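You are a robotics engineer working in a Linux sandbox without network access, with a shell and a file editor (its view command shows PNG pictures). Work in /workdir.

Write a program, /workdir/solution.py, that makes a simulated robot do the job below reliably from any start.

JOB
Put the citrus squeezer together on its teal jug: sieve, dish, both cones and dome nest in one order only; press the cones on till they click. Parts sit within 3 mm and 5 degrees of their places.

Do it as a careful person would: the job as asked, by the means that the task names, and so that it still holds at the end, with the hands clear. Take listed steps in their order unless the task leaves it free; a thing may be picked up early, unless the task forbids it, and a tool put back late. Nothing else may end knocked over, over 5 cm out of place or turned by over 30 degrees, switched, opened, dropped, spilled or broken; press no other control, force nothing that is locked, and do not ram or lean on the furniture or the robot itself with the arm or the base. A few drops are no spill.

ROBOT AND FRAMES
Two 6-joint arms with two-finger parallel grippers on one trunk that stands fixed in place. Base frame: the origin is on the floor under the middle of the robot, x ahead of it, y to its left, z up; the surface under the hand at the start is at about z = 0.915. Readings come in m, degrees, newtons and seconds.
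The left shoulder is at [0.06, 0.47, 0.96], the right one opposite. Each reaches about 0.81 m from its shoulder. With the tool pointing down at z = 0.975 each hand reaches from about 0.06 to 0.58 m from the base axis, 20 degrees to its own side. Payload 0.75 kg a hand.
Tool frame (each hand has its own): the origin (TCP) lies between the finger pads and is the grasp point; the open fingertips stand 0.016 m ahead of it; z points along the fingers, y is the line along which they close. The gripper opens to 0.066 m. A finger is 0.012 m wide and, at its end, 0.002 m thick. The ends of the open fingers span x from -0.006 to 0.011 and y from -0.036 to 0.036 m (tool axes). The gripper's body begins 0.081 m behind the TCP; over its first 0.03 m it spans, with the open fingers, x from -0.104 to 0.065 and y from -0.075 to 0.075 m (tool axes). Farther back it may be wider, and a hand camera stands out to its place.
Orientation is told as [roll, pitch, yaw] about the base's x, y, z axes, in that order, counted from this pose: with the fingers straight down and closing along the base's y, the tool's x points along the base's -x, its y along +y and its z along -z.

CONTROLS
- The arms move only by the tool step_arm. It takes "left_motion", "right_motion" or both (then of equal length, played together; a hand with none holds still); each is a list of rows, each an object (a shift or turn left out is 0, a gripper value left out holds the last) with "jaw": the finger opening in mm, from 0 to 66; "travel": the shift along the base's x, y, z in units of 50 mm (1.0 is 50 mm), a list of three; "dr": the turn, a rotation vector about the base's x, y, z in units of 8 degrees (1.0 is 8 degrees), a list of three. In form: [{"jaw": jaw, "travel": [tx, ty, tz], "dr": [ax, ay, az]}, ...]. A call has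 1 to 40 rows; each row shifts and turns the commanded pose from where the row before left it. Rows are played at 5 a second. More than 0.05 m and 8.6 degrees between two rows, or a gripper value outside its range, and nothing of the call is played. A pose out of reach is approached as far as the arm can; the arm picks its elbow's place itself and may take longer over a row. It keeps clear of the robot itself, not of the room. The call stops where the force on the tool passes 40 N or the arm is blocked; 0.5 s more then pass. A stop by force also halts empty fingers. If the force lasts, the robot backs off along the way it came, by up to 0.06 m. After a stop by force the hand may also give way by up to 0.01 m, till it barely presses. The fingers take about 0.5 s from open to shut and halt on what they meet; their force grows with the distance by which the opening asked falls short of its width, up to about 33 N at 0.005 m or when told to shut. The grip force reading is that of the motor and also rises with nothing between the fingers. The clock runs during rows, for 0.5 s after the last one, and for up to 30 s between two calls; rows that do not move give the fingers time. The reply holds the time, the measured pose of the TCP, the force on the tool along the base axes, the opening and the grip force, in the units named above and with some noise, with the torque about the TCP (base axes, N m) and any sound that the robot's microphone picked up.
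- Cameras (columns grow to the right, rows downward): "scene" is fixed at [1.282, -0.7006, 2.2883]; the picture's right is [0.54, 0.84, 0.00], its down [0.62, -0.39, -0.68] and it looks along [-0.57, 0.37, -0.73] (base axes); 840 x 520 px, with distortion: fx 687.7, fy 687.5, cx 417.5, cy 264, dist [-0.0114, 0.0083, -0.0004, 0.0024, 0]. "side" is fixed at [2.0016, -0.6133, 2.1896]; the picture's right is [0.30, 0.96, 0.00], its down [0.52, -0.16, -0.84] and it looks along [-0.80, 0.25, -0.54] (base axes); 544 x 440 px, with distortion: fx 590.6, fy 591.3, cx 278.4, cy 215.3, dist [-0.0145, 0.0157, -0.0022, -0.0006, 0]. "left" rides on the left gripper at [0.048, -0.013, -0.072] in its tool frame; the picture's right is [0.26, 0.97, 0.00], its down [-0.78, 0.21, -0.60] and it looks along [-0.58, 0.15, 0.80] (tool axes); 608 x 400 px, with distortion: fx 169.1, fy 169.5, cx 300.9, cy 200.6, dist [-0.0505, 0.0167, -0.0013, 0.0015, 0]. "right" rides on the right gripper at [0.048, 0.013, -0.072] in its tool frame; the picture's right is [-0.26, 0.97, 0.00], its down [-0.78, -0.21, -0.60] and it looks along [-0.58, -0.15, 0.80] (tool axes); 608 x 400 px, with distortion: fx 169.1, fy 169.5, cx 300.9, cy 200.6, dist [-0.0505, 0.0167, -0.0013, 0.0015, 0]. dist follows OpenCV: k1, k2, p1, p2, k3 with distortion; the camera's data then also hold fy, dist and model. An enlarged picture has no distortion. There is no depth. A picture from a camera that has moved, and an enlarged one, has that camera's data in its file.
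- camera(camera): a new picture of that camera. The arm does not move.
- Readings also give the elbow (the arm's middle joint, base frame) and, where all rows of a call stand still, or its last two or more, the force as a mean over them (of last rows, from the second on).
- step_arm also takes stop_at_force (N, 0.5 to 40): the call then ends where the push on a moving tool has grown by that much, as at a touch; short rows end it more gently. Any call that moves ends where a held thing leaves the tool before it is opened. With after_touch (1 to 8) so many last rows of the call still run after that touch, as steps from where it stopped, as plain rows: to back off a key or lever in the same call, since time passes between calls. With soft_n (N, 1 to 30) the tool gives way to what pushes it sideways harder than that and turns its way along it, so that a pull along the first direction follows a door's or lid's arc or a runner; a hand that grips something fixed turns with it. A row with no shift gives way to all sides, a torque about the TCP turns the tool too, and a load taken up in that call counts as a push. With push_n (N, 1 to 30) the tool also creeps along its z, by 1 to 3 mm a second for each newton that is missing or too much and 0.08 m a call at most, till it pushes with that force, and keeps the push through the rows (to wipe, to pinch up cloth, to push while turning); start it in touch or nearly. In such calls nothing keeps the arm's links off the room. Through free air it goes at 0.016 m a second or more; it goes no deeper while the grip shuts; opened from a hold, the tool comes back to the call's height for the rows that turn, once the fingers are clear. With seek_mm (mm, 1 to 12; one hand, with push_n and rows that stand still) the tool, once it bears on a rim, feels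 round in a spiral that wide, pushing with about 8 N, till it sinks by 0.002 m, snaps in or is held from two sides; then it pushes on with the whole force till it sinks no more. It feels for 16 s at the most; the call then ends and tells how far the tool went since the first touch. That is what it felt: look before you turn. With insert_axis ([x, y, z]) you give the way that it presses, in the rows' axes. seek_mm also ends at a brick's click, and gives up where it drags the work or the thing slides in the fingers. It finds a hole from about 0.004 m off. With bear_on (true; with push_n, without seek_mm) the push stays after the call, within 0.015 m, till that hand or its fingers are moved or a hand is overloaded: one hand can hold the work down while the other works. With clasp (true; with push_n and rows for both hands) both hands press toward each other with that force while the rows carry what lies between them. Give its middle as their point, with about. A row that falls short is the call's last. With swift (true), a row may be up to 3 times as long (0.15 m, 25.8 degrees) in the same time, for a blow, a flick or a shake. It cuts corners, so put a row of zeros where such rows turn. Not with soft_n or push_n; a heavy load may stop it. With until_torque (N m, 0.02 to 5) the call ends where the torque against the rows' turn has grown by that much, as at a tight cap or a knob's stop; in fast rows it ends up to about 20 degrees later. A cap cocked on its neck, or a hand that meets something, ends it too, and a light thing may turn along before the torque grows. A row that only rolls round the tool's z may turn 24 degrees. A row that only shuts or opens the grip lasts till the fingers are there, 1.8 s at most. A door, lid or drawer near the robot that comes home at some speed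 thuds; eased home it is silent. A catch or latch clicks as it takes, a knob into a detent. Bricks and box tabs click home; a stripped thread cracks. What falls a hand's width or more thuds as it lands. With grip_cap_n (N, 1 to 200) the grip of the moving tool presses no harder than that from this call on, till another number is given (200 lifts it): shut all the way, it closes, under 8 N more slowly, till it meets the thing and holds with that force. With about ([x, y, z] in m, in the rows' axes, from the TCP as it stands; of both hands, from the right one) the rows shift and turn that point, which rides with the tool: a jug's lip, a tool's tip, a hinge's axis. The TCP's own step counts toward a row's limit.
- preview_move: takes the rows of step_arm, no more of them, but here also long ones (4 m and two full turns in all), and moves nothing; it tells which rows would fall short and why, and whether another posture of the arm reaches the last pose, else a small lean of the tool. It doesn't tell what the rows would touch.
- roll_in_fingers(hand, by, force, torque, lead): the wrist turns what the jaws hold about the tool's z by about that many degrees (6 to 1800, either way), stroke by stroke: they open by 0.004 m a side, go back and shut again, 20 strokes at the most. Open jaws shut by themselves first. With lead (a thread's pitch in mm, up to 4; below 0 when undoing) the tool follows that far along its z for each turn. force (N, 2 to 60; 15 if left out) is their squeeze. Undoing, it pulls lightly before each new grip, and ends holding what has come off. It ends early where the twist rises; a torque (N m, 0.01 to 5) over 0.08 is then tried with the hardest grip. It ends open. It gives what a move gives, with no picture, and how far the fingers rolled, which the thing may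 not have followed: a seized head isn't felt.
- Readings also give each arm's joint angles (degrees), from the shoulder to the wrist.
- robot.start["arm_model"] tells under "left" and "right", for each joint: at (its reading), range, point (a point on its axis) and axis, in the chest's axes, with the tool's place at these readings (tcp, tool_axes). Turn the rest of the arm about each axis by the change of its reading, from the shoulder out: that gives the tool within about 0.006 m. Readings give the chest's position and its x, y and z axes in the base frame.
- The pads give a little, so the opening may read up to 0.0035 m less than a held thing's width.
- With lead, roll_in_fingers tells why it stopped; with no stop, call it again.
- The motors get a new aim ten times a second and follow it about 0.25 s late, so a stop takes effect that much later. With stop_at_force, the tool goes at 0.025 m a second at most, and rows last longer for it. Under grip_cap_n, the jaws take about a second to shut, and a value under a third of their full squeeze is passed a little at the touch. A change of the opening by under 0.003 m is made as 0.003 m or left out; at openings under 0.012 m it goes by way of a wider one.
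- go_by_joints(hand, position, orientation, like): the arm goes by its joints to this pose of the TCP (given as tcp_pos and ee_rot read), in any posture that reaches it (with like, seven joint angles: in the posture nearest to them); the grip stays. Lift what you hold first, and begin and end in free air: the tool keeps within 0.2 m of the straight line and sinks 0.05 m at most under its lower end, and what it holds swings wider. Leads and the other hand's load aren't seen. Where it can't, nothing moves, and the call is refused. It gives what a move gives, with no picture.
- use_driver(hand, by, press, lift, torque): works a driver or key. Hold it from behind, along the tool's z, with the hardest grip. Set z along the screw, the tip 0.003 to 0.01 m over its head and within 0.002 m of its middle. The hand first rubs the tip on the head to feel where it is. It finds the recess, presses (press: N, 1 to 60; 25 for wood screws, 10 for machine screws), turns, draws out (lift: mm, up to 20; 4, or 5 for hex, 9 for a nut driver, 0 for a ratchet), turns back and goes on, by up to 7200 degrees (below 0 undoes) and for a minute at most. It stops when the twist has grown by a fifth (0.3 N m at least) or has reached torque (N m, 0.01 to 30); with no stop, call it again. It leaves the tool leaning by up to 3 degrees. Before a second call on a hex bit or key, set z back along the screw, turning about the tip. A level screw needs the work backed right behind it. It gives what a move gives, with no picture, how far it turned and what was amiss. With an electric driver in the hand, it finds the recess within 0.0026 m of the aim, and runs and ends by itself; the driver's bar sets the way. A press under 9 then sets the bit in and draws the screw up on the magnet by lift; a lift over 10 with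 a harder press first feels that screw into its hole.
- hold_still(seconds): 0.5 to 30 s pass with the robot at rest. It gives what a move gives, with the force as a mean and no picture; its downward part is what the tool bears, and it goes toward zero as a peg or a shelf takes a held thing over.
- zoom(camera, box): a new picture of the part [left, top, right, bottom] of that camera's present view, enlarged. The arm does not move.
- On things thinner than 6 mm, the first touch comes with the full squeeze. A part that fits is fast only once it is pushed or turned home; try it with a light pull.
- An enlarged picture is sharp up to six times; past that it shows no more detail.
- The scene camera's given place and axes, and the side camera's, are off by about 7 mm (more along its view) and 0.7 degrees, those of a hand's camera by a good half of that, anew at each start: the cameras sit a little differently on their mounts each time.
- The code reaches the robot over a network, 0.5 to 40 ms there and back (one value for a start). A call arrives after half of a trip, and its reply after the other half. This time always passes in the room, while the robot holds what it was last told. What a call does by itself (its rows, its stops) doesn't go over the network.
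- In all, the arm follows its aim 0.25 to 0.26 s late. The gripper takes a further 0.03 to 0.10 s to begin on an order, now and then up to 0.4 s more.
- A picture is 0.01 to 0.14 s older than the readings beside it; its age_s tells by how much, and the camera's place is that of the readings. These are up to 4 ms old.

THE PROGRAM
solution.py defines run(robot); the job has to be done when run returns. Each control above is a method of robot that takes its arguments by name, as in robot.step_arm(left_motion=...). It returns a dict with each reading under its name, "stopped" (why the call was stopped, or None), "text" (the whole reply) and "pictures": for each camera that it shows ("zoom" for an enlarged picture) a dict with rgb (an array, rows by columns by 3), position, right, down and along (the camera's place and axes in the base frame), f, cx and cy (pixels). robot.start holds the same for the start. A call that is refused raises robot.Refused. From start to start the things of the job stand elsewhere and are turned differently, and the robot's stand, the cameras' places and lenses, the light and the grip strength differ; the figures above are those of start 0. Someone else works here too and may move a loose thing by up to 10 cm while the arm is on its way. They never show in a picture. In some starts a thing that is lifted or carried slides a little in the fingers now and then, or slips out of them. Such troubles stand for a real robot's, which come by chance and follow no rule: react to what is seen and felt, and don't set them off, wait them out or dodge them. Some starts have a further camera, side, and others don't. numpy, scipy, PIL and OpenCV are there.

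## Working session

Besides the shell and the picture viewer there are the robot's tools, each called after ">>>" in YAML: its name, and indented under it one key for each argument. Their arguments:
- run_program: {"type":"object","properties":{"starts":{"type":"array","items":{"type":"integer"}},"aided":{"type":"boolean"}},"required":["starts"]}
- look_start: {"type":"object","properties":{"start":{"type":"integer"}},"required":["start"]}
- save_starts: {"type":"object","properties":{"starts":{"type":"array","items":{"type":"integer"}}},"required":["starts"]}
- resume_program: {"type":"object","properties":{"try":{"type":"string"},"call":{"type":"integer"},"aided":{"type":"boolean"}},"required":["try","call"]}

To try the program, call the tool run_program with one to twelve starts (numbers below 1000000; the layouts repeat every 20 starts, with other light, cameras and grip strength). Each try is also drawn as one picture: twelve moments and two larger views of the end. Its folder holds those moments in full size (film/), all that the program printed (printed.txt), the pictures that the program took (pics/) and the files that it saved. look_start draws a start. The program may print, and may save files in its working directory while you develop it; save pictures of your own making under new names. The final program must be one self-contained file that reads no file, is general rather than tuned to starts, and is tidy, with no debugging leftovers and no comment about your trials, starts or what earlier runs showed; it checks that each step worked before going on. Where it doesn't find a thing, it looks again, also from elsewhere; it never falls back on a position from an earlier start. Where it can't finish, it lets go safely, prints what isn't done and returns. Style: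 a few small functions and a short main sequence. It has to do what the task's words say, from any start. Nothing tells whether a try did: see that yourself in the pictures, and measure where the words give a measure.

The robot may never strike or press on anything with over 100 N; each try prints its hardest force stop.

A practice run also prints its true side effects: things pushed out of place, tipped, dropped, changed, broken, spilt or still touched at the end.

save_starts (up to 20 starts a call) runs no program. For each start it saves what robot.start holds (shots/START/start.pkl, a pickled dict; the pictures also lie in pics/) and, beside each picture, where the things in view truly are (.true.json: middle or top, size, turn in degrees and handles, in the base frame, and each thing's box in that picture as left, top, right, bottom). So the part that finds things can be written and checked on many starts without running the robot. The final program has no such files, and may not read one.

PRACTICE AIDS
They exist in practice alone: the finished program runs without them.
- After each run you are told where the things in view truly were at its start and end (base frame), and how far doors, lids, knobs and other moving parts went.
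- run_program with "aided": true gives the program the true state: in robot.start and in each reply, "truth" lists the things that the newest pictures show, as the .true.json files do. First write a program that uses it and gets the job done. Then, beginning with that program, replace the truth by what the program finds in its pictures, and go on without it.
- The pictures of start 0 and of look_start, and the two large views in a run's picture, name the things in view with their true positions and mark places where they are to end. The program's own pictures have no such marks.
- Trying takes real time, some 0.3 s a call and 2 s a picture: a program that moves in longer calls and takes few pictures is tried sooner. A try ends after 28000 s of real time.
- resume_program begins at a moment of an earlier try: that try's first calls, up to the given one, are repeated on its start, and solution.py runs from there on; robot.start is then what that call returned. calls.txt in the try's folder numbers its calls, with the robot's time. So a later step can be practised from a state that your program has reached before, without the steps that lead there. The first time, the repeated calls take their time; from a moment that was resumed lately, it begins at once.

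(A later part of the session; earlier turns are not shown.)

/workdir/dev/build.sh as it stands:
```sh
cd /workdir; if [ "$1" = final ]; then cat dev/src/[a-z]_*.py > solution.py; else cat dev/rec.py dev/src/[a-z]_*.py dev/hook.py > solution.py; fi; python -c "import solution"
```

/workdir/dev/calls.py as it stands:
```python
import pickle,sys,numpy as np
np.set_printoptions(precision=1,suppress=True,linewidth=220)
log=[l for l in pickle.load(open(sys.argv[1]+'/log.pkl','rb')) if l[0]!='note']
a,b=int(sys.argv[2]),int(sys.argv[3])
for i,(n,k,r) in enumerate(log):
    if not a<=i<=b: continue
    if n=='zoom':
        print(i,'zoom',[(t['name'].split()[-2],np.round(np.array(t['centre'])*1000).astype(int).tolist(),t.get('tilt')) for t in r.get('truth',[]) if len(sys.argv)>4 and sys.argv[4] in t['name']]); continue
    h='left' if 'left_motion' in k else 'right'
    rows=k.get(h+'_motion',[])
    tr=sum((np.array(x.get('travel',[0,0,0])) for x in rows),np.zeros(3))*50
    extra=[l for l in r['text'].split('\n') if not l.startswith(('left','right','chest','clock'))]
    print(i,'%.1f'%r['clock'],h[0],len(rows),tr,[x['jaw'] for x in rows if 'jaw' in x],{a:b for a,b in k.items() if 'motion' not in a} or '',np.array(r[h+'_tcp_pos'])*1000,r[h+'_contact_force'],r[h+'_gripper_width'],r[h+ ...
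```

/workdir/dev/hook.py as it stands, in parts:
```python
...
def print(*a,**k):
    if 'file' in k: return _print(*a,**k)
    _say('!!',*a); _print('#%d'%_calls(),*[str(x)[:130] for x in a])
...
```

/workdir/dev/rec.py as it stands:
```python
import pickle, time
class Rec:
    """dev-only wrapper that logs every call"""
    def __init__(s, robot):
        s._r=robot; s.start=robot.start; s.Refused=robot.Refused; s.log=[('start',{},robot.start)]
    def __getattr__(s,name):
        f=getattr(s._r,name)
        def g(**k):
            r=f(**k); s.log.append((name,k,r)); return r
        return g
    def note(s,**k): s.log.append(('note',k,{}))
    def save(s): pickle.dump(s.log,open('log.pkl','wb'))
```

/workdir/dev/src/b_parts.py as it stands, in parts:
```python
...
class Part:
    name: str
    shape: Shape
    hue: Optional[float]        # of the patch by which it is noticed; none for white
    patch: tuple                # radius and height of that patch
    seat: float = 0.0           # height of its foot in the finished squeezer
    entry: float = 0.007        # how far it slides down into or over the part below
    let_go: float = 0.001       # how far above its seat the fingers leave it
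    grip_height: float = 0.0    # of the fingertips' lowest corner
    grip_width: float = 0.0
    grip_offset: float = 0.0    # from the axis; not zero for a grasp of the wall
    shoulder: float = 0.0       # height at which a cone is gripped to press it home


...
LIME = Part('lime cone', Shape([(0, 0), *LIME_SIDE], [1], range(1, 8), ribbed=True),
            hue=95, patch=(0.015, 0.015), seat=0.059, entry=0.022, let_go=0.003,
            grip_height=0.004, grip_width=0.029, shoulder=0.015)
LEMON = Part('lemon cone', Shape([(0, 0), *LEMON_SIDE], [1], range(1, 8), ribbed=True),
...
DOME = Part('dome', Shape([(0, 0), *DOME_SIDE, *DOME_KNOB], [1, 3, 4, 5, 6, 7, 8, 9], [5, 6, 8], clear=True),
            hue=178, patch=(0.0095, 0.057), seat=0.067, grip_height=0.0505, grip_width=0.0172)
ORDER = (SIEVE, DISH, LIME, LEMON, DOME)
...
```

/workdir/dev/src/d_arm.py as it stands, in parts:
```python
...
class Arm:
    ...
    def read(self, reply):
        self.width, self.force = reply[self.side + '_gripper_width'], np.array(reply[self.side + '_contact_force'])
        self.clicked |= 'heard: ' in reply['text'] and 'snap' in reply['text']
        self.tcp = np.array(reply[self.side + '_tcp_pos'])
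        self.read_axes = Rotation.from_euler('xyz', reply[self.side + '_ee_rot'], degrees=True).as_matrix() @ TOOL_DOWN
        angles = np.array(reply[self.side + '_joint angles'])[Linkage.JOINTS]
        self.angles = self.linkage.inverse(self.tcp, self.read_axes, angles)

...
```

>>> run_program:
  starts: [120,121,122,123,124,125,126,127,128,129,130,131]
  aided: true

```text
start 120: the program ran to its end; ended at 381 s after 415 calls; force stops 0; side effects: none; picture: runs/032_start120/film.png
truly, at the start (base frame, m): teal squeezer jug middle [0.466, 0.243, 0.938], turned 10.0 degrees; white pulp sieve middle [0.451, -0.158, 0.925], turned 75.0 degrees; orange pip dish middle [0.514, -0.042, 0.929], turned 104.0 degrees; clear dome middle [0.393, 0.076, 0.946], turned 57.0 degrees; green lime cone middle [0.503, 0.082, 0.932], turned 105.0 degrees; yellow lemon cone middle [0.378, 0.239, 0.94], turned -88.0 degrees; lemon flesh middle [0.683, -0.498, 0.958], slid to 0.0 (shut 0.0, open 0.02); lemon half middle [0.683, -0.498, 0.94], turned -90.0 degrees
truly, at the end (base frame, m): teal squeezer jug middle [0.467, 0.243, 0.938], turned 10.0 degrees; white pulp sieve middle [0.467, 0.242, 0.964], turned 119.0 degrees; orange pip dish middle [0.468, 0.241, 0.982], turned 113.0 degrees; clear dome middle [0.467, 0.241, 1.013], turned 77.0 degrees; green lime cone middle [0.468, 0.241, 0.991], turned 166.0 degrees; yellow lemon cone middle [0.468, 0.241, 0.999], turned -82.0 degrees; lemon flesh middle [0.683, -0.498, 0.958], slid to 0.0 (shut 0.0, open 0.02); lemon half middle [0.683, -0.498, 0.94], turned -90.0 degrees
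truly, parts that move: lemon flesh slides from 0 (shut) to 20 (open) mm: 0 at the start, 0 to 0 on the way, 0 at the end

start 121: the program ran to its end; ended at 292 s after 348 calls; force stops 0; side effects: none; picture: runs/032_start121/film.png
truly, at the start (base frame, m): teal squeezer jug middle [0.491, -0.036, 0.938], turned -13.0 degrees; white pulp sieve middle [0.41, -0.318, 0.925], turned 63.0 degrees; orange pip dish middle [0.354, 0.038, 0.929], turned -120.0 degrees; clear dome middle [0.503, -0.151, 0.946], turned -1.0 degrees; green lime cone middle [0.412, -0.149, 0.932], turned 36.0 degrees; yellow lemon cone middle [0.41, 0.212, 0.94], turned 120.0 degrees; juicer reamer middle [0.667, 0.023, 0.978], turned -100.0 degrees; lemon middle [0.671, -0.17, 0.98], turned -48.0 degrees; juicer bowl middle [0.666, 0.023, 0.938], turned -100.0 degrees
truly, at the end (base frame, m): teal squeezer jug middle [0.493, -0.036, 0.938], turned -11.0 degrees; white pulp sieve middle [0.492, -0.036, 0.964], turned 79.0 degrees; orange pip dish middle [0.491, -0.037, 0.982], turned -141.0 degrees; clear dome middle [0.491, -0.037, 1.013], turned 8.0 degrees; green lime cone middle [0.491, -0.037, 0.991], turned 33.0 degrees; yellow lemon cone middle [0.491, -0.037, 0.999], turned 114.0 degrees; lemon flesh middle [0.633, -0.598, 0.958], slid to 0.0 (shut 0.0, open 0.02); lemon half middle [0.633, -0.598, 0.94], turned -90.0 degrees; measuring cup middle [0.661, 0.528, 0.958], turned 68.0 degrees
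truly, parts that move: lemon flesh slides from 0 (shut) to 20 (open) mm: 0 at the start, 0 to 0 on the way, 0 at the end
#44 slide sieve [-2.5  0.4 -2.5] 4 deg
#51 slide sieve [1.7 0.3 2.4] 5 deg
#275 slide lemon cone [-0.5  0.5 -3.1] 2 deg

start 122: the program ran to its end; ended at 369 s after 307 calls; force stops 0; side effects: none; picture: runs/032_start122/film.png
truly, at the start (base frame, m): teal squeezer jug middle [0.453, -0.054, 0.938], turned -167.0 degrees; white pulp sieve middle [0.489, -0.246, 0.925], turned -71.0 degrees; orange pip dish middle [0.506, 0.124, 0.929], turned 106.0 degrees; clear dome middle [0.385, -0.193, 0.946], turned 97.0 degrees; green lime cone middle [0.343, -0.09, 0.932], turned 151.0 degrees; yellow lemon cone middle [0.379, 0.111, 0.94], turned -67.0 degrees; lemon middle [0.671, -0.17, 0.98], turned -48.0 degrees; lemon middle [0.678, -0.227, 0.955], turned -73.0 degrees; lemon bowl middle [0.682, -0.226, 0.957], turned -77.0 degrees; lemon middle [0.695, -0.28, 0.978], turned -80.0 degrees
truly, at the end (base frame, m): teal squeezer jug middle [0.453, -0.054, 0.938], turned -167.0 degrees; white pulp sieve middle [0.453, -0.053, 0.964], turned -52.0 degrees; orange pip dish middle [0.453, -0.053, 0.982], turned 111.0 degrees; clear dome middle [0.385, -0.193, 0.946], turned 97.0 degrees; green lime cone middle [0.423, -0.156, 0.928], turned -163.0 degrees; yellow lemon cone middle [0.379, 0.111, 0.94], turned -67.0 degrees; measuring cup middle [0.661, 0.528, 0.958], turned 68.0 degrees; lemon half middle [0.633, -0.598, 0.94], turned -90.0 degrees; shot glass middle [0.66, 0.321, 0.953], turned -70.0 degrees
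truly, parts that move: lemon flesh slides from 0 (shut) to 20 (open) mm: 0 at the start, 0 to 0 on the way, 0 at the end
#59 slide sieve [ 0.3  1.3 -0.3] 5 deg
#156 slide lime cone [ 0.8  0.4 -9.1] 10 deg
#157 With the lime cone: stopped in row 3 (right hand): the held thing left the tool; the commanded pose is now the measured one.
#160 DROPPED lime cone [ 490.8 -109.8  149.5] [0.423, -0.156, 0.928] 105
#194 With the lime cone: the lime cone is not where it was.
#222 With the lime cone: the lime cone is not where it was.
#250 With the lime cone: the lime cone is not where it was.
#278 With the lime cone: the lime cone is not where it was.
#306 With the lime cone: the lime cone is not where it was.
#306 Stopped: the lime cone could not be put on. Not on the jug: lime cone, lemon cone, dome

start 123: the program ran to its end; ended at 266 s after 307 calls; force stops 0; side effects: none; picture: runs/032_start123/film.png
truly, at the start (base frame, m): teal squeezer jug middle [0.39, -0.21, 0.938], turned 22.0 degrees; white pulp sieve middle [0.36, -0.396, 0.925], turned 149.0 degrees; orange pip dish middle [0.532, 0.017, 0.929], turned 150.0 degrees; clear dome middle [0.381, -0.1, 0.946], turned 174.0 degrees; green lime cone middle [0.425, -0.018, 0.932], turned 1.0 degrees; yellow lemon cone middle [0.514, -0.169, 0.94], turned 113.0 degrees; juicer reamer middle [0.667, -0.127, 0.978], turned -100.0 degrees; lemon middle [0.671, -0.319, 0.98], turned -48.0 degrees; measuring cup middle [0.661, 0.378, 0.958], turned 68.0 degrees; juicer bowl middle [0.666, -0.127, 0.938], turned -100.0 degrees
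truly, at the end (base frame, m): teal squeezer jug middle [0.39, -0.209, 0.938], turned 23.0 degrees; white pulp sieve middle [0.391, -0.208, 0.964], turned 171.0 degrees; orange pip dish middle [0.391, -0.208, 0.982], turned 126.0 degrees; clear dome middle [0.391, -0.207, 1.013], turned -135.0 degrees; green lime cone middle [0.391, -0.208, 0.991], turned 55.0 degrees; yellow lemon cone middle [0.391, -0.208, 0.999], turned 58.0 degrees; measuring cup middle [0.661, 0.378, 0.958], turned 68.0 degrees; lemon middle [0.695, -0.43, 0.978], turned -80.0 degrees; lemon middle [0.678, -0.377, 0.955], turned -73.0 degrees; lemon middle [0.671, -0.319, 0.98], turned -48.0 degrees; lemon bowl middle [0.682, -0.376, 0.957], turned -77.0 degrees

start 124: the program ran to its end; ended at 427 s after 443 calls; force stops 0; side effects: none; picture: runs/032_start124/film.png
truly, at the start (base frame, m): teal squeezer jug middle [0.451, -0.214, 0.938], turned -117.0 degrees; white pulp sieve middle [0.519, -0.049, 0.925], turned -62.0 degrees; orange pip dish middle [0.407, 0.192, 0.929], turned 1.0 degrees; clear dome middle [0.511, 0.242, 0.946], turned 50.0 degrees; green lime cone middle [0.407, -0.105, 0.932], turned -16.0 degrees; yellow lemon cone middle [0.414, -0.03, 0.94], turned 141.0 degrees
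truly, at the end (base frame, m): teal squeezer jug middle [0.451, -0.214, 0.938], turned -117.0 degrees; white pulp sieve middle [0.451, -0.213, 0.964], turned -83.0 degrees; orange pip dish middle [0.451, -0.214, 0.982], turned -40.0 degrees; clear dome middle [0.45, -0.213, 1.013], turned -9.0 degrees; green lime cone middle [0.451, -0.214, 0.991], turned -9.0 degrees; yellow lemon cone middle [0.451, -0.214, 0.999], turned 123.0 degrees; lemon flesh middle [0.683, -0.498, 0.958], slid to 0.0 (shut 0.0, open 0.02); lemon half middle [0.683, -0.498, 0.94], turned -90.0 degrees
truly, parts that move: lemon flesh slides from 0 (shut) to 20 (open) mm: 0 at the start, 0 to 0 on the way, 0 at the end
#26 With the sieve: lost sight of the sieve.

start 125: the program ran to its end; ended at 489 s after 518 calls; force stops 0; side effects: none; picture: runs/032_start125/film.png
truly, at the start (base frame, m): teal squeezer jug middle [0.333, -0.159, 0.938], turned -19.0 degrees; white pulp sieve middle [0.458, -0.11, 0.925], turned 114.0 degrees; orange pip dish middle [0.486, 0.1, 0.929], turned -47.0 degrees; clear dome middle [0.337, -0.024, 0.946], turned -101.0 degrees; green lime cone middle [0.455, 0.211, 0.932], turned -177.0 degrees; yellow lemon cone middle [0.384, 0.08, 0.94], turned -115.0 degrees; juicer reamer middle [0.667, 0.073, 0.978], turned -100.0 degrees; lemon middle [0.671, -0.12, 0.98], turned -48.0 degrees; juicer bowl middle [0.666, 0.073, 0.938], turned -100.0 degrees
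truly, at the end (base frame, m): teal squeezer jug middle [0.333, -0.159, 0.938], turned -19.0 degrees; white pulp sieve middle [0.333, -0.159, 0.964], turned 117.0 degrees; orange pip dish middle [0.333, -0.159, 0.982], turned -55.0 degrees; clear dome middle [0.332, -0.16, 1.013], turned -64.0 degrees; green lime cone middle [0.333, -0.159, 0.991], turned 147.0 degrees; yellow lemon cone middle [0.333, -0.159, 0.999], turned -115.0 degrees; lemon flesh middle [0.633, -0.548, 0.958], slid to 0.0 (shut 0.0, open 0.02); lemon half middle [0.633, -0.548, 0.94], turned -90.0 degrees; measuring cup middle [0.661, 0.578, 0.958], turned 68.0 degrees; shot glass middle [0.66, 0.371, 0.953], turned -70.0 degrees; lemon plate middle [0.65, -0.595, 0.925], turned -90.0 degrees
truly, parts that move: lemon flesh slides from 0 (shut) to 20 (open) mm: 0 at the start, 0 to 0 on the way, 0 at the end
#144 With the dish: lost sight of the dish.

start 126: the program ran to its end; ended at 398 s after 427 calls; force stops 0; side effects: none; picture: runs/032_start126/film.png
truly, at the start (base frame, m): teal squeezer jug middle [0.399, -0.181, 0.938], turned -56.0 degrees; white pulp sieve middle [0.515, -0.066, 0.925], turned -154.0 degrees; orange pip dish middle [0.491, 0.172, 0.929], turned -3.0 degrees; clear dome middle [0.383, 0.06, 0.946], turned -151.0 degrees; green lime cone middle [0.503, 0.019, 0.932], turned -79.0 degrees; yellow lemon cone middle [0.497, 0.284, 0.94], turned -8.0 degrees
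truly, at the end (base frame, m): teal squeezer jug middle [0.399, -0.178, 0.938], turned -53.0 degrees; white pulp sieve middle [0.399, -0.178, 0.964], turned -174.0 degrees; orange pip dish middle [0.399, -0.178, 0.982], turned -4.0 degrees; clear dome middle [0.399, -0.178, 1.013], turned -169.0 degrees; green lime cone middle [0.399, -0.178, 0.991], turned -106.0 degrees; yellow lemon cone middle [0.399, -0.178, 0.999], turned 29.0 degrees; lemon flesh middle [0.683, -0.498, 0.958], slid to 0.0 (shut 0.0, open 0.02); lemon half middle [0.683, -0.498, 0.94], turned -90.0 degrees
truly, parts that move: lemon flesh slides from 0 (shut) to 20 (open) mm: 0 at the start, 0 to 0 on the way, 0 at the end

start 127: the program ran to its end; ended at 349 s after 370 calls; force stops 0; side effects: none; picture: runs/032_start127/film.png
truly, at the start (base frame, m): teal squeezer jug middle [0.358, 0.189, 0.938], turned 153.0 degrees; white pulp sieve middle [0.369, -0.078, 0.925], turned -18.0 degrees; orange pip dish middle [0.571, 0.224, 0.929], turned -65.0 degrees; clear dome middle [0.4, 0.054, 0.946], turned -28.0 degrees; green lime cone middle [0.487, 0.109, 0.932], turned 164.0 degrees; yellow lemon cone middle [0.482, -0.058, 0.94], turned 113.0 degrees; lemon flesh middle [0.683, -0.498, 0.958], slid to 0.0 (shut 0.0, open 0.02); lemon half middle [0.683, -0.498, 0.94], turned -90.0 degrees
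truly, at the end (base frame, m): teal squeezer jug middle [0.359, 0.188, 0.938], turned 152.0 degrees; white pulp sieve middle [0.36, 0.188, 0.964], turned 4.0 degrees; orange pip dish middle [0.36, 0.188, 0.982], turned -83.0 degrees; clear dome middle [0.36, 0.188, 1.013], turned -65.0 degrees; green lime cone middle [0.36, 0.188, 0.991], turned -139.0 degrees; yellow lemon cone middle [0.36, 0.188, 0.999], turned 82.0 degrees; lemon flesh middle [0.683, -0.498, 0.958], slid to 0.0 (shut 0.0, open 0.02); lemon half middle [0.683, -0.498, 0.94], turned -90.0 degrees
truly, parts that move: lemon flesh slides from 0 (shut) to 20 (open) mm: 0 at the start, 0 to 0 on the way, 0 at the end
#28 With the sieve: lost sight of the sieve.
#57 slide sieve [-0.9  3.1  2. ] 2 deg

start 128: the program ran to its end; ended at 337 s after 385 calls; force stops 0; side effects: none; picture: runs/032_start128/film.png
truly, at the start (base frame, m): teal squeezer jug middle [0.486, -0.069, 0.938], turned 107.0 degrees; white pulp sieve middle [0.448, -0.249, 0.925], turned -74.0 degrees; orange pip dish middle [0.456, 0.083, 0.929], turned -43.0 degrees; clear dome middle [0.342, -0.051, 0.946], turned -140.0 degrees; green lime cone middle [0.31, -0.171, 0.932], turned -72.0 degrees; yellow lemon cone middle [0.361, 0.12, 0.94], turned 115.0 degrees; lemon middle [0.671, -0.12, 0.98], turned -48.0 degrees; juicer reamer middle [0.667, 0.073, 0.978], turned -100.0 degrees; juicer bowl middle [0.666, 0.073, 0.938], turned -100.0 degrees
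truly, at the end (base frame, m): teal squeezer jug middle [0.487, -0.068, 0.938], turned 107.0 degrees; white pulp sieve middle [0.488, -0.068, 0.964], turned -62.0 degrees; orange pip dish middle [0.488, -0.067, 0.982], turned -58.0 degrees; clear dome middle [0.488, -0.067, 1.013], turned -154.0 degrees; green lime cone middle [0.488, -0.067, 0.991], turned -76.0 degrees; yellow lemon cone middle [0.488, -0.067, 0.999], turned 136.0 degrees; lemon flesh middle [0.633, -0.548, 0.958], slid to 0.0 (shut 0.0, open 0.02); lemon half middle [0.633, -0.548, 0.94], turned -90.0 degrees; measuring cup middle [0.661, 0.578, 0.958], turned 68.0 degrees; lemon plate middle [0.65, -0.595, 0.925], turned -90.0 degrees; shot glass middle [0.66, 0.371, 0.953], turned -70.0 degrees
truly, parts that move: lemon flesh slides from 0 (shut) to 20 (open) mm: 0 at the start, 0 to 0 on the way, 0 at the end
#92 With the dish: lost sight of the dish.

start 129: the program ran to its end; ended at 364 s after 426 calls; force stops 0; side effects: none; picture: runs/032_start129/film.png
truly, at the start (base frame, m): teal squeezer jug middle [0.475, 0.102, 0.938], turned -53.0 degrees; white pulp sieve middle [0.551, -0.017, 0.925], turned 180.0 degrees; orange pip dish middle [0.482, 0.276, 0.929], turned 161.0 degrees; clear dome middle [0.347, 0.072, 0.946], turned -36.0 degrees; green lime cone middle [0.414, -0.141, 0.932], turned -171.0 degrees; yellow lemon cone middle [0.379, 0.206, 0.94], turned -63.0 degrees; lemon flesh middle [0.683, -0.448, 0.958], slid to 0.0 (shut 0.0, open 0.02); lemon half middle [0.683, -0.448, 0.94], turned -90.0 degrees
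truly, at the end (base frame, m): teal squeezer jug middle [0.475, 0.101, 0.938], turned -53.0 degrees; white pulp sieve middle [0.475, 0.101, 0.964], turned -164.0 degrees; orange pip dish middle [0.474, 0.101, 0.982], turned 147.0 degrees; clear dome middle [0.474, 0.101, 1.013], turned -23.0 degrees; green lime cone middle [0.474, 0.101, 0.991], turned -152.0 degrees; yellow lemon cone middle [0.474, 0.101, 0.999], turned -62.0 degrees; lemon flesh middle [0.683, -0.448, 0.958], slid to 0.0 (shut 0.0, open 0.02); lemon half middle [0.683, -0.448, 0.94], turned -90.0 degrees
truly, parts that move: lemon flesh slides from 0 (shut) to 20 (open) mm: 0 at the start, 0 to 0 on the way, 0 at the end

start 130: the program ran to its end; ended at 326 s after 373 calls; force stops 0; side effects: none; picture: runs/032_start130/film.png
truly, at the start (base frame, m): teal squeezer jug middle [0.369, -0.154, 0.938], turned -75.0 degrees; white pulp sieve middle [0.486, -0.226, 0.925], turned 161.0 degrees; orange pip dish middle [0.465, 0.103, 0.929], turned 149.0 degrees; clear dome middle [0.331, 0.001, 0.946], turned -69.0 degrees; green lime cone middle [0.464, -0.112, 0.932], turned 165.0 degrees; yellow lemon cone middle [0.518, -0.022, 0.94], turned -22.0 degrees; measuring cup middle [0.661, 0.478, 0.958], turned 68.0 degrees; lemon middle [0.671, -0.219, 0.98], turned -48.0 degrees; lemon middle [0.678, -0.277, 0.955], turned -73.0 degrees; lemon bowl middle [0.682, -0.276, 0.957], turned -77.0 degrees
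truly, at the end (base frame, m): teal squeezer jug middle [0.369, -0.154, 0.938], turned -75.0 degrees; white pulp sieve middle [0.37, -0.154, 0.964], turned -179.0 degrees; orange pip dish middle [0.37, -0.153, 0.982], turned 91.0 degrees; clear dome middle [0.371, -0.153, 1.013], turned -71.0 degrees; green lime cone middle [0.37, -0.153, 0.991], turned 111.0 degrees; yellow lemon cone middle [0.37, -0.153, 0.999], turned -29.0 degrees; measuring cup middle [0.661, 0.478, 0.958], turned 68.0 degrees; lemon flesh middle [0.633, -0.648, 0.958], slid to 0.0 (shut 0.0, open 0.02); lemon half middle [0.633, -0.648, 0.94], turned -90.0 degrees
truly, parts that move: lemon flesh slides from 0 (shut) to 20 (open) mm: 0 at the start, 0 to 0 on the way, 0 at the end
#74 With the dish: lost sight of the dish.
#346 slide dome [-0.   0.3 -5.2] 0 deg

start 131: the program ran to its end; ended at 337 s after 377 calls; force stops 0; side effects: none; picture: runs/032_start131/film.png
truly, at the start (base frame, m): teal squeezer jug middle [0.479, -0.183, 0.938], turned -37.0 degrees; white pulp sieve middle [0.463, -0.319, 0.925], turned 8.0 degrees; orange pip dish middle [0.496, 0.113, 0.929], turned -124.0 degrees; clear dome middle [0.359, -0.164, 0.946], turned 33.0 degrees; green lime cone middle [0.47, -0.054, 0.932], turned -4.0 degrees; yellow lemon cone middle [0.349, -0.277, 0.94], turned -85.0 degrees; measuring cup middle [0.661, 0.478, 0.958], turned 68.0 degrees; shot glass middle [0.66, 0.271, 0.953], turned -70.0 degrees; lemon middle [0.671, -0.22, 0.98], turned -48.0 degrees; shot glass middle [0.665, 0.2, 0.953], turned -70.0 degrees; lemon middle [0.678, -0.277, 0.955], turned -73.0 degrees; lemon bowl middle [0.682, -0.276, 0.957], turned -77.0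 degrees; juicer reamer middle [0.667, -0.027, 0.978], turned -100.0 degrees; lemon middle [0.695, -0.33, 0.978], turned -80.0 degrees
truly, at the end (base frame, m): teal squeezer jug middle [0.479, -0.183, 0.938], turned -37.0 degrees; white pulp sieve middle [0.48, -0.182, 0.964], turned 23.0 degrees; orange pip dish middle [0.479, -0.181, 0.982], turned -163.0 degrees; clear dome middle [0.48, -0.182, 1.013], turned 22.0 degrees; green lime cone middle [0.479, -0.181, 0.991], turned 46.0 degrees; yellow lemon cone middle [0.479, -0.181, 0.999], turned -84.0 degrees; measuring cup middle [0.661, 0.478, 0.958], turned 68.0 degrees; lemon flesh middle [0.633, -0.648, 0.958], slid to 0.0 (shut 0.0, open 0.02); lemon half middle [0.633, -0.648, 0.94], turned -90.0 degrees
truly, parts that move: lemon flesh slides from 0 (shut) to 20 (open) mm: 0 at the start, 0 to 0 on the way, 0 at the end
```

```bash
cd /workdir && python dev/calls.py runs/032_start122 143 161 lime | cut -c1-200; grep -h "slide" runs/0{18,19,20,21,25,28,32}_*/fits.txt | awk '{$1="";$2="";$3="";print}' | sed 's/\[ /[/' | python -c "
import sys,re,numpy as np
for l in sorted(sys.stdin):
    m=re.match(r'\s*(.*?) \[(.*)\] (\d+)',l); v=np.array(m[2].split(),float)
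    if np.linalg.norm(v)>4.5 or int(m[3])>7: print(m[1],v,m[3],end='; ')
"; ls -d runs/0{18,19,20,21,25,28,32}_* | wc -l
```

```text
143 zoom [('lime', [343, -90, 932], 0)]
144 136.7 r 2 [ -2.1   1.2 -32.6] []  [ 346.6 -100.5  942.8] [1.0, 1.4, 4.8] 0.0427 0.0 
145 zoom [('lime', [343, -90, 932], 0)]
146 137.6 r 1 [ 2.  -0.2  3.3] []  [346.6 -99.9 938.4] [1.1, 6.5, 2.5] 0.0427 0.2 
147 138.3 r 1 [ 1.  -0.1 -0.8] []  [ 347.8 -100.4  937.8] [-0.3, 1.0, 1.3] 0.0427 0.1 
148 139.5 r 2 [0. 0. 0.] [0]  [ 348.2 -100.1  937.9] [0.5, 2.5, 2.1] 0.0288 32.4 
149 140.4 r 2 [-0.5  1.5 41.2] []  [ 348.5 -100.6  963.5] [0.0, 0.6, -5.9] 0.0288 32.9 
150 zoom [('lime', [344, -91, 958], 0)]
151 142.2 r 5 [-2.2 -3.4 90.7] []  [ 348.5  -97.5 1054.6] [-0.7, 0.5, -6.3] 0.0283 33.4 
152 145.5 r 14 [174.9 -18.7 -17. ] []  [ 520.2 -120.3 1052.9] [-17.2, -11.4, -8.1] 0.0281 32.5 
153 zoom [('lime', [521, -111, 1045], 12)]
154 zoom [('lime', [521, -110, 1043], 12)]
155 zoom [('lime', [521, -110, 1043], 12)]
156 zoom [('lime', [521, -110, 1043], 12)]
157 147.9 r 6 [-99.8  25.6  58.4] []  [ 490.8 -109.8 1064.5] [8.8, 6.2, 6.7] 0.0 23.2 ['stopped in row 3 (right hand): the held thing left the tool; the commanded pose is now the measured one']
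158 148.9 r 2 [0. 0. 0.] [12.0]  [ 490.1 -111.  1064.2] [-6.2, -5.4, -6.0] 0.012 0.0 
159 150.3 r 4 [ 2.8  1.  62.7] []  [ 493.  -109.2 1133.4] [-16.1, -12.4, -12.2] 0.012 0.0 
160 zoom [('lime', [423, -156, 928], 105)]
161 155.3 r 21 [-202.3 -362.1   25.2] []  [ 295.8 -470.7 1159.4] [9.6, 1.6, 6.6] 0.012 0.1 
dish [ 0.2 -0.5 -5.3] 1; dome [-0.   0.3 -5.2] 0; lemon cone [-1.3  0.4 -8.8] 6; lime cone [ 0.8  0.4 -9.1] 10; sieve [-2.4 -0.1 -7.1] 12; sieve [2.3 1.9 6.2] 12; 64
```

```bash
cd /workdir && cat > solution.py <<'EOF'
import numpy as np
def run(robot):
    def show(tag, r):
        z = robot.zoom(camera='right', box=[200, 100, 420, 245])
        print(tag, r['clock'], r['right_tcp_pos'], r['right_gripper_width'], r['stopped'], [(t['centre'], t.get('tilt')) for t in z.get('truth', []) if 'lime' in t['name']])
    for k in range(5):
        show('down', robot.step_arm(right_motion=[{'travel': [0, 0, -0.2]}] * 2))
    for k in range(3):
        show('back', robot.step_arm(right_motion=[{'travel': [-0.33, 0.08, 0.2]}] * 3))
EOF
```

```text
(no output)
```

>>> resume_program:
  try: "032_start122"
  call: 156
  aided: true

```text
start 122: the program ran to its end; ended at 155 s after 16 calls; force stops 0; side effects: none; picture: runs/033_start122/film.png
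truly, at the start (base frame, m): teal squeezer jug middle [0.453, -0.054, 0.938], turned -167.0 degrees; white pulp sieve middle [0.489, -0.246, 0.925], turned -71.0 degrees; orange pip dish middle [0.506, 0.124, 0.929], turned 106.0 degrees; clear dome middle [0.385, -0.193, 0.946], turned 97.0 degrees; green lime cone middle [0.343, -0.09, 0.932], turned 151.0 degrees; yellow lemon cone middle [0.379, 0.111, 0.94], turned -67.0 degrees; lemon middle [0.671, -0.17, 0.98], turned -48.0 degrees; lemon middle [0.678, -0.227, 0.955], turned -73.0 degrees; lemon bowl middle [0.682, -0.226, 0.957], turned -77.0 degrees; lemon middle [0.695, -0.28, 0.978], turned -80.0 degrees
truly, at the end (base frame, m): teal squeezer jug middle [0.443, -0.052, 0.938], turned 176.0 degrees; white pulp sieve middle [0.442, -0.051, 0.964], turned -76.0 degrees; orange pip dish middle [0.442, -0.051, 0.982], turned 72.0 degrees; clear dome middle [0.385, -0.193, 0.946], turned 97.0 degrees; green lime cone middle [0.499, -0.081, 0.932], turned -63.0 degrees; yellow lemon cone middle [0.379, 0.111, 0.94], turned -67.0 degrees; lemon middle [0.671, -0.17, 0.98], turned -48.0 degrees; juicer reamer middle [0.667, 0.023, 0.978], turned -100.0 degrees; juicer bowl middle [0.666, 0.023, 0.938], turned -100.0 degrees; lemon middle [0.678, -0.227, 0.955], turned -73.0 degrees; lemon bowl middle [0.682, -0.226, 0.957], turned -77.0 degrees; lemon middle [0.695, -0.28, 0.978], turned -80.0 degrees; measuring cup middle [0.661, 0.528, 0.958], turned 68.0 degrees; shot glass middle [0.665, 0.25, 0.953], turned -70.0 degrees
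truly, parts that move: lemon flesh slides from 0 (shut) to 20 (open) mm: 0 at the start, 0 to 0 on the way, 0 at the end
down 147.8 [0.5217, -0.1198, 1.0283] 0.0 stopped in row 2 (right hand): the held thing left the tool; the commanded pose is now the measured one [([0.499, -0.081, 0.932], 0)]
down 148.8 [0.5215, -0.12, 1.0078] 0.0 None [([0.499, -0.081, 0.932], 0)]
down 149.8 [0.5216, -0.1201, 0.9874] 0.0 None [([0.499, -0.081, 0.932], 0)]
down 150.8 [0.5213, -0.1207, 0.9702] 0.0 None [([0.499, -0.081, 0.932], 0)]
down 151.8 [0.5217, -0.1206, 0.957] 0.0 None [([0.499, -0.081, 0.932], 0)]
back 153.0 [0.4749, -0.1067, 0.9668] 0.0 None [([0.499, -0.081, 0.932], 0)]
back 154.2 [0.4251, -0.0946, 0.9982] 0.0 None [([0.499, -0.081, 0.932], 0)]
back 155.3 [0.3766, -0.0812, 1.0311] 0.0 None [([0.499, -0.081, 0.932], 0)]
```

```bash
cd /workdir && cat > solution.py <<'EOF'
import numpy as np
def run(robot):
    def show(tag, r):
        z = robot.zoom(camera='right', box=[240, 130, 362, 210])
        print(tag, r['clock'], r['right_tcp_pos'], r['right_gripper_width'], r['right_gripper_force'], r['stopped'], [(t['centre'], t.get('tilt')) for t in z.get('truth', []) if 'lime' in t['name']])
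    for k in range(3):
        show('still', robot.hold_still(seconds=1))
    for k in range(6):
        show('down', robot.step_arm(right_motion=[{'travel': [0, 0, -0.06]}]))
EOF
```

```text
(no output)
```

>>> resume_program:
  try: "032_start122"
  call: 156
  aided: true

```text
start 122: the program ran to its end; ended at 156 s after 18 calls; force stops 0; side effects: none; picture: runs/034_start122/film.png
truly, at the start (base frame, m): teal squeezer jug middle [0.453, -0.054, 0.938], turned -167.0 degrees; white pulp sieve middle [0.489, -0.246, 0.925], turned -71.0 degrees; orange pip dish middle [0.506, 0.124, 0.929], turned 106.0 degrees; clear dome middle [0.385, -0.193, 0.946], turned 97.0 degrees; green lime cone middle [0.343, -0.09, 0.932], turned 151.0 degrees; yellow lemon cone middle [0.379, 0.111, 0.94], turned -67.0 degrees; lemon middle [0.671, -0.17, 0.98], turned -48.0 degrees; lemon middle [0.678, -0.227, 0.955], turned -73.0 degrees; lemon bowl middle [0.682, -0.226, 0.957], turned -77.0 degrees; lemon middle [0.695, -0.28, 0.978], turned -80.0 degrees
truly, at the end (base frame, m): teal squeezer jug middle [0.453, -0.054, 0.938], turned -167.0 degrees; white pulp sieve middle [0.453, -0.053, 0.964], turned -52.0 degrees; orange pip dish middle [0.453, -0.053, 0.982], turned 111.0 degrees; clear dome middle [0.385, -0.193, 0.946], turned 97.0 degrees; green lime cone middle [0.469, -0.124, 0.929], turned 26.0 degrees; yellow lemon cone middle [0.379, 0.111, 0.94], turned -67.0 degrees; lemon middle [0.671, -0.17, 0.98], turned -48.0 degrees; lemon middle [0.678, -0.227, 0.955], turned -73.0 degrees; lemon bowl middle [0.682, -0.226, 0.957], turned -77.0 degrees; juicer reamer middle [0.667, 0.023, 0.978], turned -100.0 degrees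; juicer bowl middle [0.666, 0.023, 0.938], turned -100.0 degrees; lemon middle [0.695, -0.28, 0.978], turned -80.0 degrees; shot glass middle [0.665, 0.25, 0.953], turned -70.0 degrees; measuring cup middle [0.661, 0.528, 0.958], turned 68.0 degrees; lemon middle [0.903, 0.103, 0.966], turned -98.0 degrees
still 147.8 [0.5207, -0.1203, 1.0532] 0.0269 33.1 None [([0.521, -0.11, 1.043], 12)]
still 149.4 [0.5209, -0.1203, 1.0533] 0.0 23.3 None [([0.468, -0.101, 0.929], 131)]
still 151.0 [0.521, -0.1203, 1.0533] 0.0 23.0 None [([0.469, -0.124, 0.929], 105)]
down 152.0 [0.5213, -0.1201, 1.0524] 0.0 23.2 stopped in row 1 (right hand): the held thing left the tool; the commanded pose is now the measured one [([0.469, -0.124, 0.929], 105)]
down 152.8 [0.5215, -0.12, 1.0498] 0.0 23.1 None [([0.469, -0.124, 0.929], 105)]
down 153.5 [0.5217, -0.12, 1.0459] 0.0 23.1 None [([0.469, -0.124, 0.929], 105)]
down 154.3 [0.5219, -0.1196, 1.0417] 0.0 23.2 None [([0.469, -0.124, 0.929], 105)]
down 155.1 [0.5216, -0.1199, 1.0361] 0.0 23.1 None [([0.469, -0.124, 0.929], 105)]
down 155.9 [0.5217, -0.1198, 1.0327] 0.0 23.6 None [([0.469, -0.124, 0.929], 105)]
```

```bash
cd /workdir && cat > solution.py <<'EOF'
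import numpy as np
def run(robot):
    def show(tag, r):
        z = robot.zoom(camera='right', box=[240, 130, 362, 210])
        print(tag, r['clock'], r['right_tcp_pos'], r['right_gripper_width'], r['right_gripper_force'], r['stopped'], [(t['centre'], t.get('tilt')) for t in z.get('truth', []) if 'lime' in t['name']])
    show('soft', robot.step_arm(right_motion=[{'jaw': 0}], grip_cap_n=8))
    for k in range(3):
        show('still', robot.hold_still(seconds=2))
    for k in range(2):
        show('back', robot.step_arm(right_motion=[{'travel': [-0.33, 0.08, 0.2]}] * 3))
    show('still', robot.hold_still(seconds=10))
EOF
```

```text
(no output)
```

>>> resume_program:
  try: "032_start122"
  call: 156
  aided: true

```text
start 122: the program ran to its end; ended at 168 s after 14 calls; force stops 0; side effects: none; picture: runs/035_start122/film.png
truly, at the start (base frame, m): teal squeezer jug middle [0.453, -0.054, 0.938], turned -167.0 degrees; white pulp sieve middle [0.489, -0.246, 0.925], turned -71.0 degrees; orange pip dish middle [0.506, 0.124, 0.929], turned 106.0 degrees; clear dome middle [0.385, -0.193, 0.946], turned 97.0 degrees; green lime cone middle [0.343, -0.09, 0.932], turned 151.0 degrees; yellow lemon cone middle [0.379, 0.111, 0.94], turned -67.0 degrees; lemon middle [0.671, -0.17, 0.98], turned -48.0 degrees; lemon middle [0.678, -0.227, 0.955], turned -73.0 degrees; lemon bowl middle [0.682, -0.226, 0.957], turned -77.0 degrees; lemon middle [0.695, -0.28, 0.978], turned -80.0 degrees
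truly, at the end (base frame, m): teal squeezer jug middle [0.453, -0.054, 0.938], turned -167.0 degrees; white pulp sieve middle [0.453, -0.053, 0.964], turned -52.0 degrees; orange pip dish middle [0.453, -0.053, 0.982], turned 111.0 degrees; clear dome middle [0.384, -0.194, 0.946], turned 98.0 degrees; green lime cone middle [0.336, -0.127, 0.929], turned 130.0 degrees; yellow lemon cone middle [0.379, 0.111, 0.94], turned -67.0 degrees; lemon middle [0.671, -0.17, 0.98], turned -48.0 degrees; juicer reamer middle [0.667, 0.023, 0.978], turned -100.0 degrees; juicer bowl middle [0.666, 0.023, 0.938], turned -100.0 degrees; lemon middle [0.678, -0.227, 0.955], turned -73.0 degrees; lemon bowl middle [0.682, -0.226, 0.957], turned -77.0 degrees; lemon middle [0.695, -0.28, 0.978], turned -80.0 degrees; measuring cup middle [0.661, 0.528, 0.958], turned 68.0 degrees; shot glass middle [0.665, 0.25, 0.953], turned -70.0 degrees
soft 147.6 [0.5208, -0.12, 1.0522] 0.0103 0.0 stopped in row 1 (right hand): the held thing left the tool; the commanded pose is now the measured one [([0.34, -0.132, 0.929], 108)]
still 150.2 [0.52, -0.12, 1.0529] 0.0 13.7 None [([0.336, -0.127, 0.929], 105)]
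still 152.7 [0.5202, -0.12, 1.0534] 0.0 13.6 None [([0.336, -0.127, 0.929], 105)]
still 155.3 [0.5208, -0.1206, 1.0539] 0.0 13.2 None [([0.336, -0.127, 0.929], 105)]
back 156.5 [0.477, -0.1051, 1.0719] 0.0 13.9 None [([0.336, -0.127, 0.929], 105)]
back 157.7 [0.4276, -0.0933, 1.1042] 0.0 13.8 None [([0.336, -0.127, 0.929], 105)]
still 168.3 [0.4253, -0.0939, 1.1052] 0.0 13.6 None [([0.336, -0.127, 0.929], 105)]
```

```bash
cd /workdir && cat > dev/probe122.py <<'EOF'
import pickle,sys
log=[l for l in pickle.load(open('/workdir/runs/032_start122/log.pkl','rb')) if l[0]!='note']
R={i:[{k:(float(v) if k=='jaw' else [float(x) for x in v]) for k,v in r.items()} for r in log[i][1]['right_motion']] for i in (148,149,151,152,157)}
open('/workdir/solution.py','w').write(f'''
R={R!r}
def run(robot):
    def show(tag, r):
        z = robot.zoom(camera='right', box=[240, 130, 362, 210])
        print(tag, r['clock'], r['right_tcp_pos'], r['right_gripper_width'], r['stopped'], [(t['centre'], t.get('tilt')) for t in z.get('truth', []) if 'lime' in t['name']])
    down={sys.argv[1]}
    if down: show('down', robot.step_arm(right_motion=[{{'travel': [0, 0, -down/50]}}]))
    for i in R: show(i, robot.step_arm(right_motion=R[i], **({sys.argv[2]} if i==148 else {{}})))
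    show('still', robot.hold_still(seconds=20))
''')
EOF
python dev/probe122.py 3.0 '{}'
```

```text
(no output)
```

>>> resume_program:
  try: "032_start122"
  call: 147
  aided: true

```text
start 122: the program ran to its end; ended at 168 s after 14 calls; force stops 0; side effects: none; picture: runs/036_start122/film.png
truly, at the start (base frame, m): teal squeezer jug middle [0.453, -0.054, 0.938], turned -167.0 degrees; white pulp sieve middle [0.489, -0.246, 0.925], turned -71.0 degrees; orange pip dish middle [0.506, 0.124, 0.929], turned 106.0 degrees; clear dome middle [0.385, -0.193, 0.946], turned 97.0 degrees; green lime cone middle [0.343, -0.09, 0.932], turned 151.0 degrees; yellow lemon cone middle [0.379, 0.111, 0.94], turned -67.0 degrees; lemon middle [0.671, -0.17, 0.98], turned -48.0 degrees; lemon middle [0.678, -0.227, 0.955], turned -73.0 degrees; lemon bowl middle [0.682, -0.226, 0.957], turned -77.0 degrees; lemon middle [0.695, -0.28, 0.978], turned -80.0 degrees
truly, at the end (base frame, m): teal squeezer jug middle [0.453, -0.054, 0.938], turned -167.0 degrees; white pulp sieve middle [0.453, -0.053, 0.964], turned -52.0 degrees; orange pip dish middle [0.453, -0.053, 0.982], turned 111.0 degrees; clear dome middle [0.385, -0.193, 0.946], turned 97.0 degrees; green lime cone middle [0.608, -0.222, 0.929], turned 100.0 degrees; yellow lemon cone middle [0.379, 0.111, 0.94], turned -67.0 degrees; lemon middle [0.671, -0.17, 0.98], turned -48.0 degrees; lemon middle [0.678, -0.227, 0.955], turned -73.0 degrees; lemon bowl middle [0.682, -0.226, 0.957], turned -77.0 degrees; juicer reamer middle [0.667, 0.023, 0.978], turned -100.0 degrees; juicer bowl middle [0.666, 0.023, 0.938], turned -100.0 degrees; lemon middle [0.695,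 -0.28, 0.978], turned -80.0 degrees; shot glass middle [0.665, 0.25, 0.953], turned -70.0 degrees; measuring cup middle [0.661, 0.528, 0.958], turned 68.0 degrees; lemon middle [0.903, 0.103, 0.966], turned -98.0 degrees
truly, parts that move: lemon flesh slides from 0 (shut) to 20 (open) mm: 0 at the start, 0 to 0 on the way, 0 at the end
down 139.1 [0.3485, -0.0993, 0.9378] 0.0427 None [([0.343, -0.09, 0.932], 0)]
148 140.3 [0.3488, -0.0992, 0.9377] 0.0288 None [([0.343, -0.089, 0.932], 0)]
149 141.3 [0.3482, -0.0994, 0.9604] 0.0288 None [([0.343, -0.089, 0.955], 1)]
151 142.8 [0.3483, -0.0982, 1.052] 0.0283 None [([0.346, -0.089, 1.045], 1)]
152 146.2 [0.5198, -0.1192, 1.0503] 0.0281 None [([0.521, -0.11, 1.043], 7)]
157 147.5 [0.5194, -0.1184, 1.043] 0.0 stopped in row 1 (right hand): the held thing left the tool; the commanded pose is now the measured one [([0.608, -0.222, 0.929], 116)]
still 168.0 [0.5192, -0.1187, 1.0416] 0.0 None [([0.608, -0.222, 0.929], 116)]
```

```bash
cd /workdir && python dev/probe122.py 9.0 '{}' && python - <<'EOF'
s=open('/workdir/solution.py').read()
s=s.replace("""    if down: show('down', robot.step_arm(right_motion=[{'travel': [0, 0, -down/50]}]))
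""","""    r=robot.start
    for k in range(14):
        if r['right_tcp_pos'][2] > 0.9358: r=robot.step_arm(right_motion=[{'travel': [0, 0, -0.02]}]); down=k+1
    show('down %d'%down, r)
""")
open('/workdir/solution.py','w').write(s)
EOF
```

```text
(no output)
```

>>> resume_program:
  try: "032_start122"
  call: 147
  aided: true

```text
start 122: the program ran to its end; ended at 175 s after 22 calls; force stops 0; side effects: sq lime is still touched; picture: runs/037_start122/film.png
truly, at the start (base frame, m): teal squeezer jug middle [0.453, -0.054, 0.938], turned -167.0 degrees; white pulp sieve middle [0.489, -0.246, 0.925], turned -71.0 degrees; orange pip dish middle [0.506, 0.124, 0.929], turned 106.0 degrees; clear dome middle [0.385, -0.193, 0.946], turned 97.0 degrees; green lime cone middle [0.343, -0.09, 0.932], turned 151.0 degrees; yellow lemon cone middle [0.379, 0.111, 0.94], turned -67.0 degrees; lemon middle [0.671, -0.17, 0.98], turned -48.0 degrees; lemon middle [0.678, -0.227, 0.955], turned -73.0 degrees; lemon bowl middle [0.682, -0.226, 0.957], turned -77.0 degrees; lemon middle [0.695, -0.28, 0.978], turned -80.0 degrees
truly, at the end (base frame, m): teal squeezer jug middle [0.453, -0.054, 0.938], turned -167.0 degrees; white pulp sieve middle [0.453, -0.053, 0.964], turned -52.0 degrees; orange pip dish middle [0.453, -0.053, 0.982], turned 111.0 degrees; clear dome middle [0.385, -0.193, 0.946], turned 97.0 degrees; green lime cone middle [0.426, -0.085, 1.099], turned -155.0 degrees; yellow lemon cone middle [0.379, 0.111, 0.94], turned -67.0 degrees; lemon middle [0.671, -0.17, 0.98], turned -48.0 degrees; juicer reamer middle [0.667, 0.023, 0.978], turned -100.0 degrees; juicer bowl middle [0.666, 0.023, 0.938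], turned -100.0 degrees; lemon middle [0.678, -0.227, 0.955], turned -73.0 degrees; lemon bowl middle [0.682, -0.226, 0.957], turned -77.0 degrees; lemon middle [0.695, -0.28, 0.978], turned -80.0 degrees; measuring cup middle [0.661, 0.528, 0.958], turned 68.0 degrees; shot glass middle [0.665, 0.25, 0.953], turned -70.0 degrees
down 9 145.0 [0.349, -0.0988, 0.9355] 0.0427 None [([0.343, -0.09, 0.932], 0)]
148 146.2 [0.3489, -0.0987, 0.9342] 0.0286 None [([0.342, -0.089, 0.932], 2)]
149 147.2 [0.348, -0.0999, 0.9533] 0.0286 None [([0.342, -0.09, 0.952], 1)]
151 148.8 [0.3476, -0.0986, 1.0445] 0.0286 None [([0.343, -0.089, 1.044], 0)]
152 152.2 [0.5212, -0.1203, 1.0445] 0.0286 None [([0.521, -0.112, 1.048], 5)]
157 154.0 [0.4293, -0.0924, 1.0886] 0.0283 None [([0.428, -0.084, 1.096], 11)]
still 174.6 [0.4268, -0.0927, 1.0912] 0.0283 None [([0.426, -0.085, 1.099], 11)]
```

```bash
cd /workdir && python - <<'EOF'
def sub(path, old, new):
    s = open(path).read()
    assert s.count(old) == 1, (path, old, s.count(old))
    open(path, 'w').write(s.replace(old, new))
b='dev/src/b_parts.py'
sub(b,'''entry=0.022, let_go=0.003,
            grip_height=0.004, grip_width=0.029''','''entry=0.022, let_go=0.0055,
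            grip_height=0.0015, grip_width=0.029''')
sub(b,'grip_height=0.0505','grip_height=0.0494')
sub(b,'''    grip_height: float = 0.0    # of the fingertips' lowest corner
''','''    grip_height: float = 0.0    # of the fingertips' lowest corner; low, so that the part can slide and still be held
''')
EOF
sh dev/build.sh
```

```text
(no output)
```

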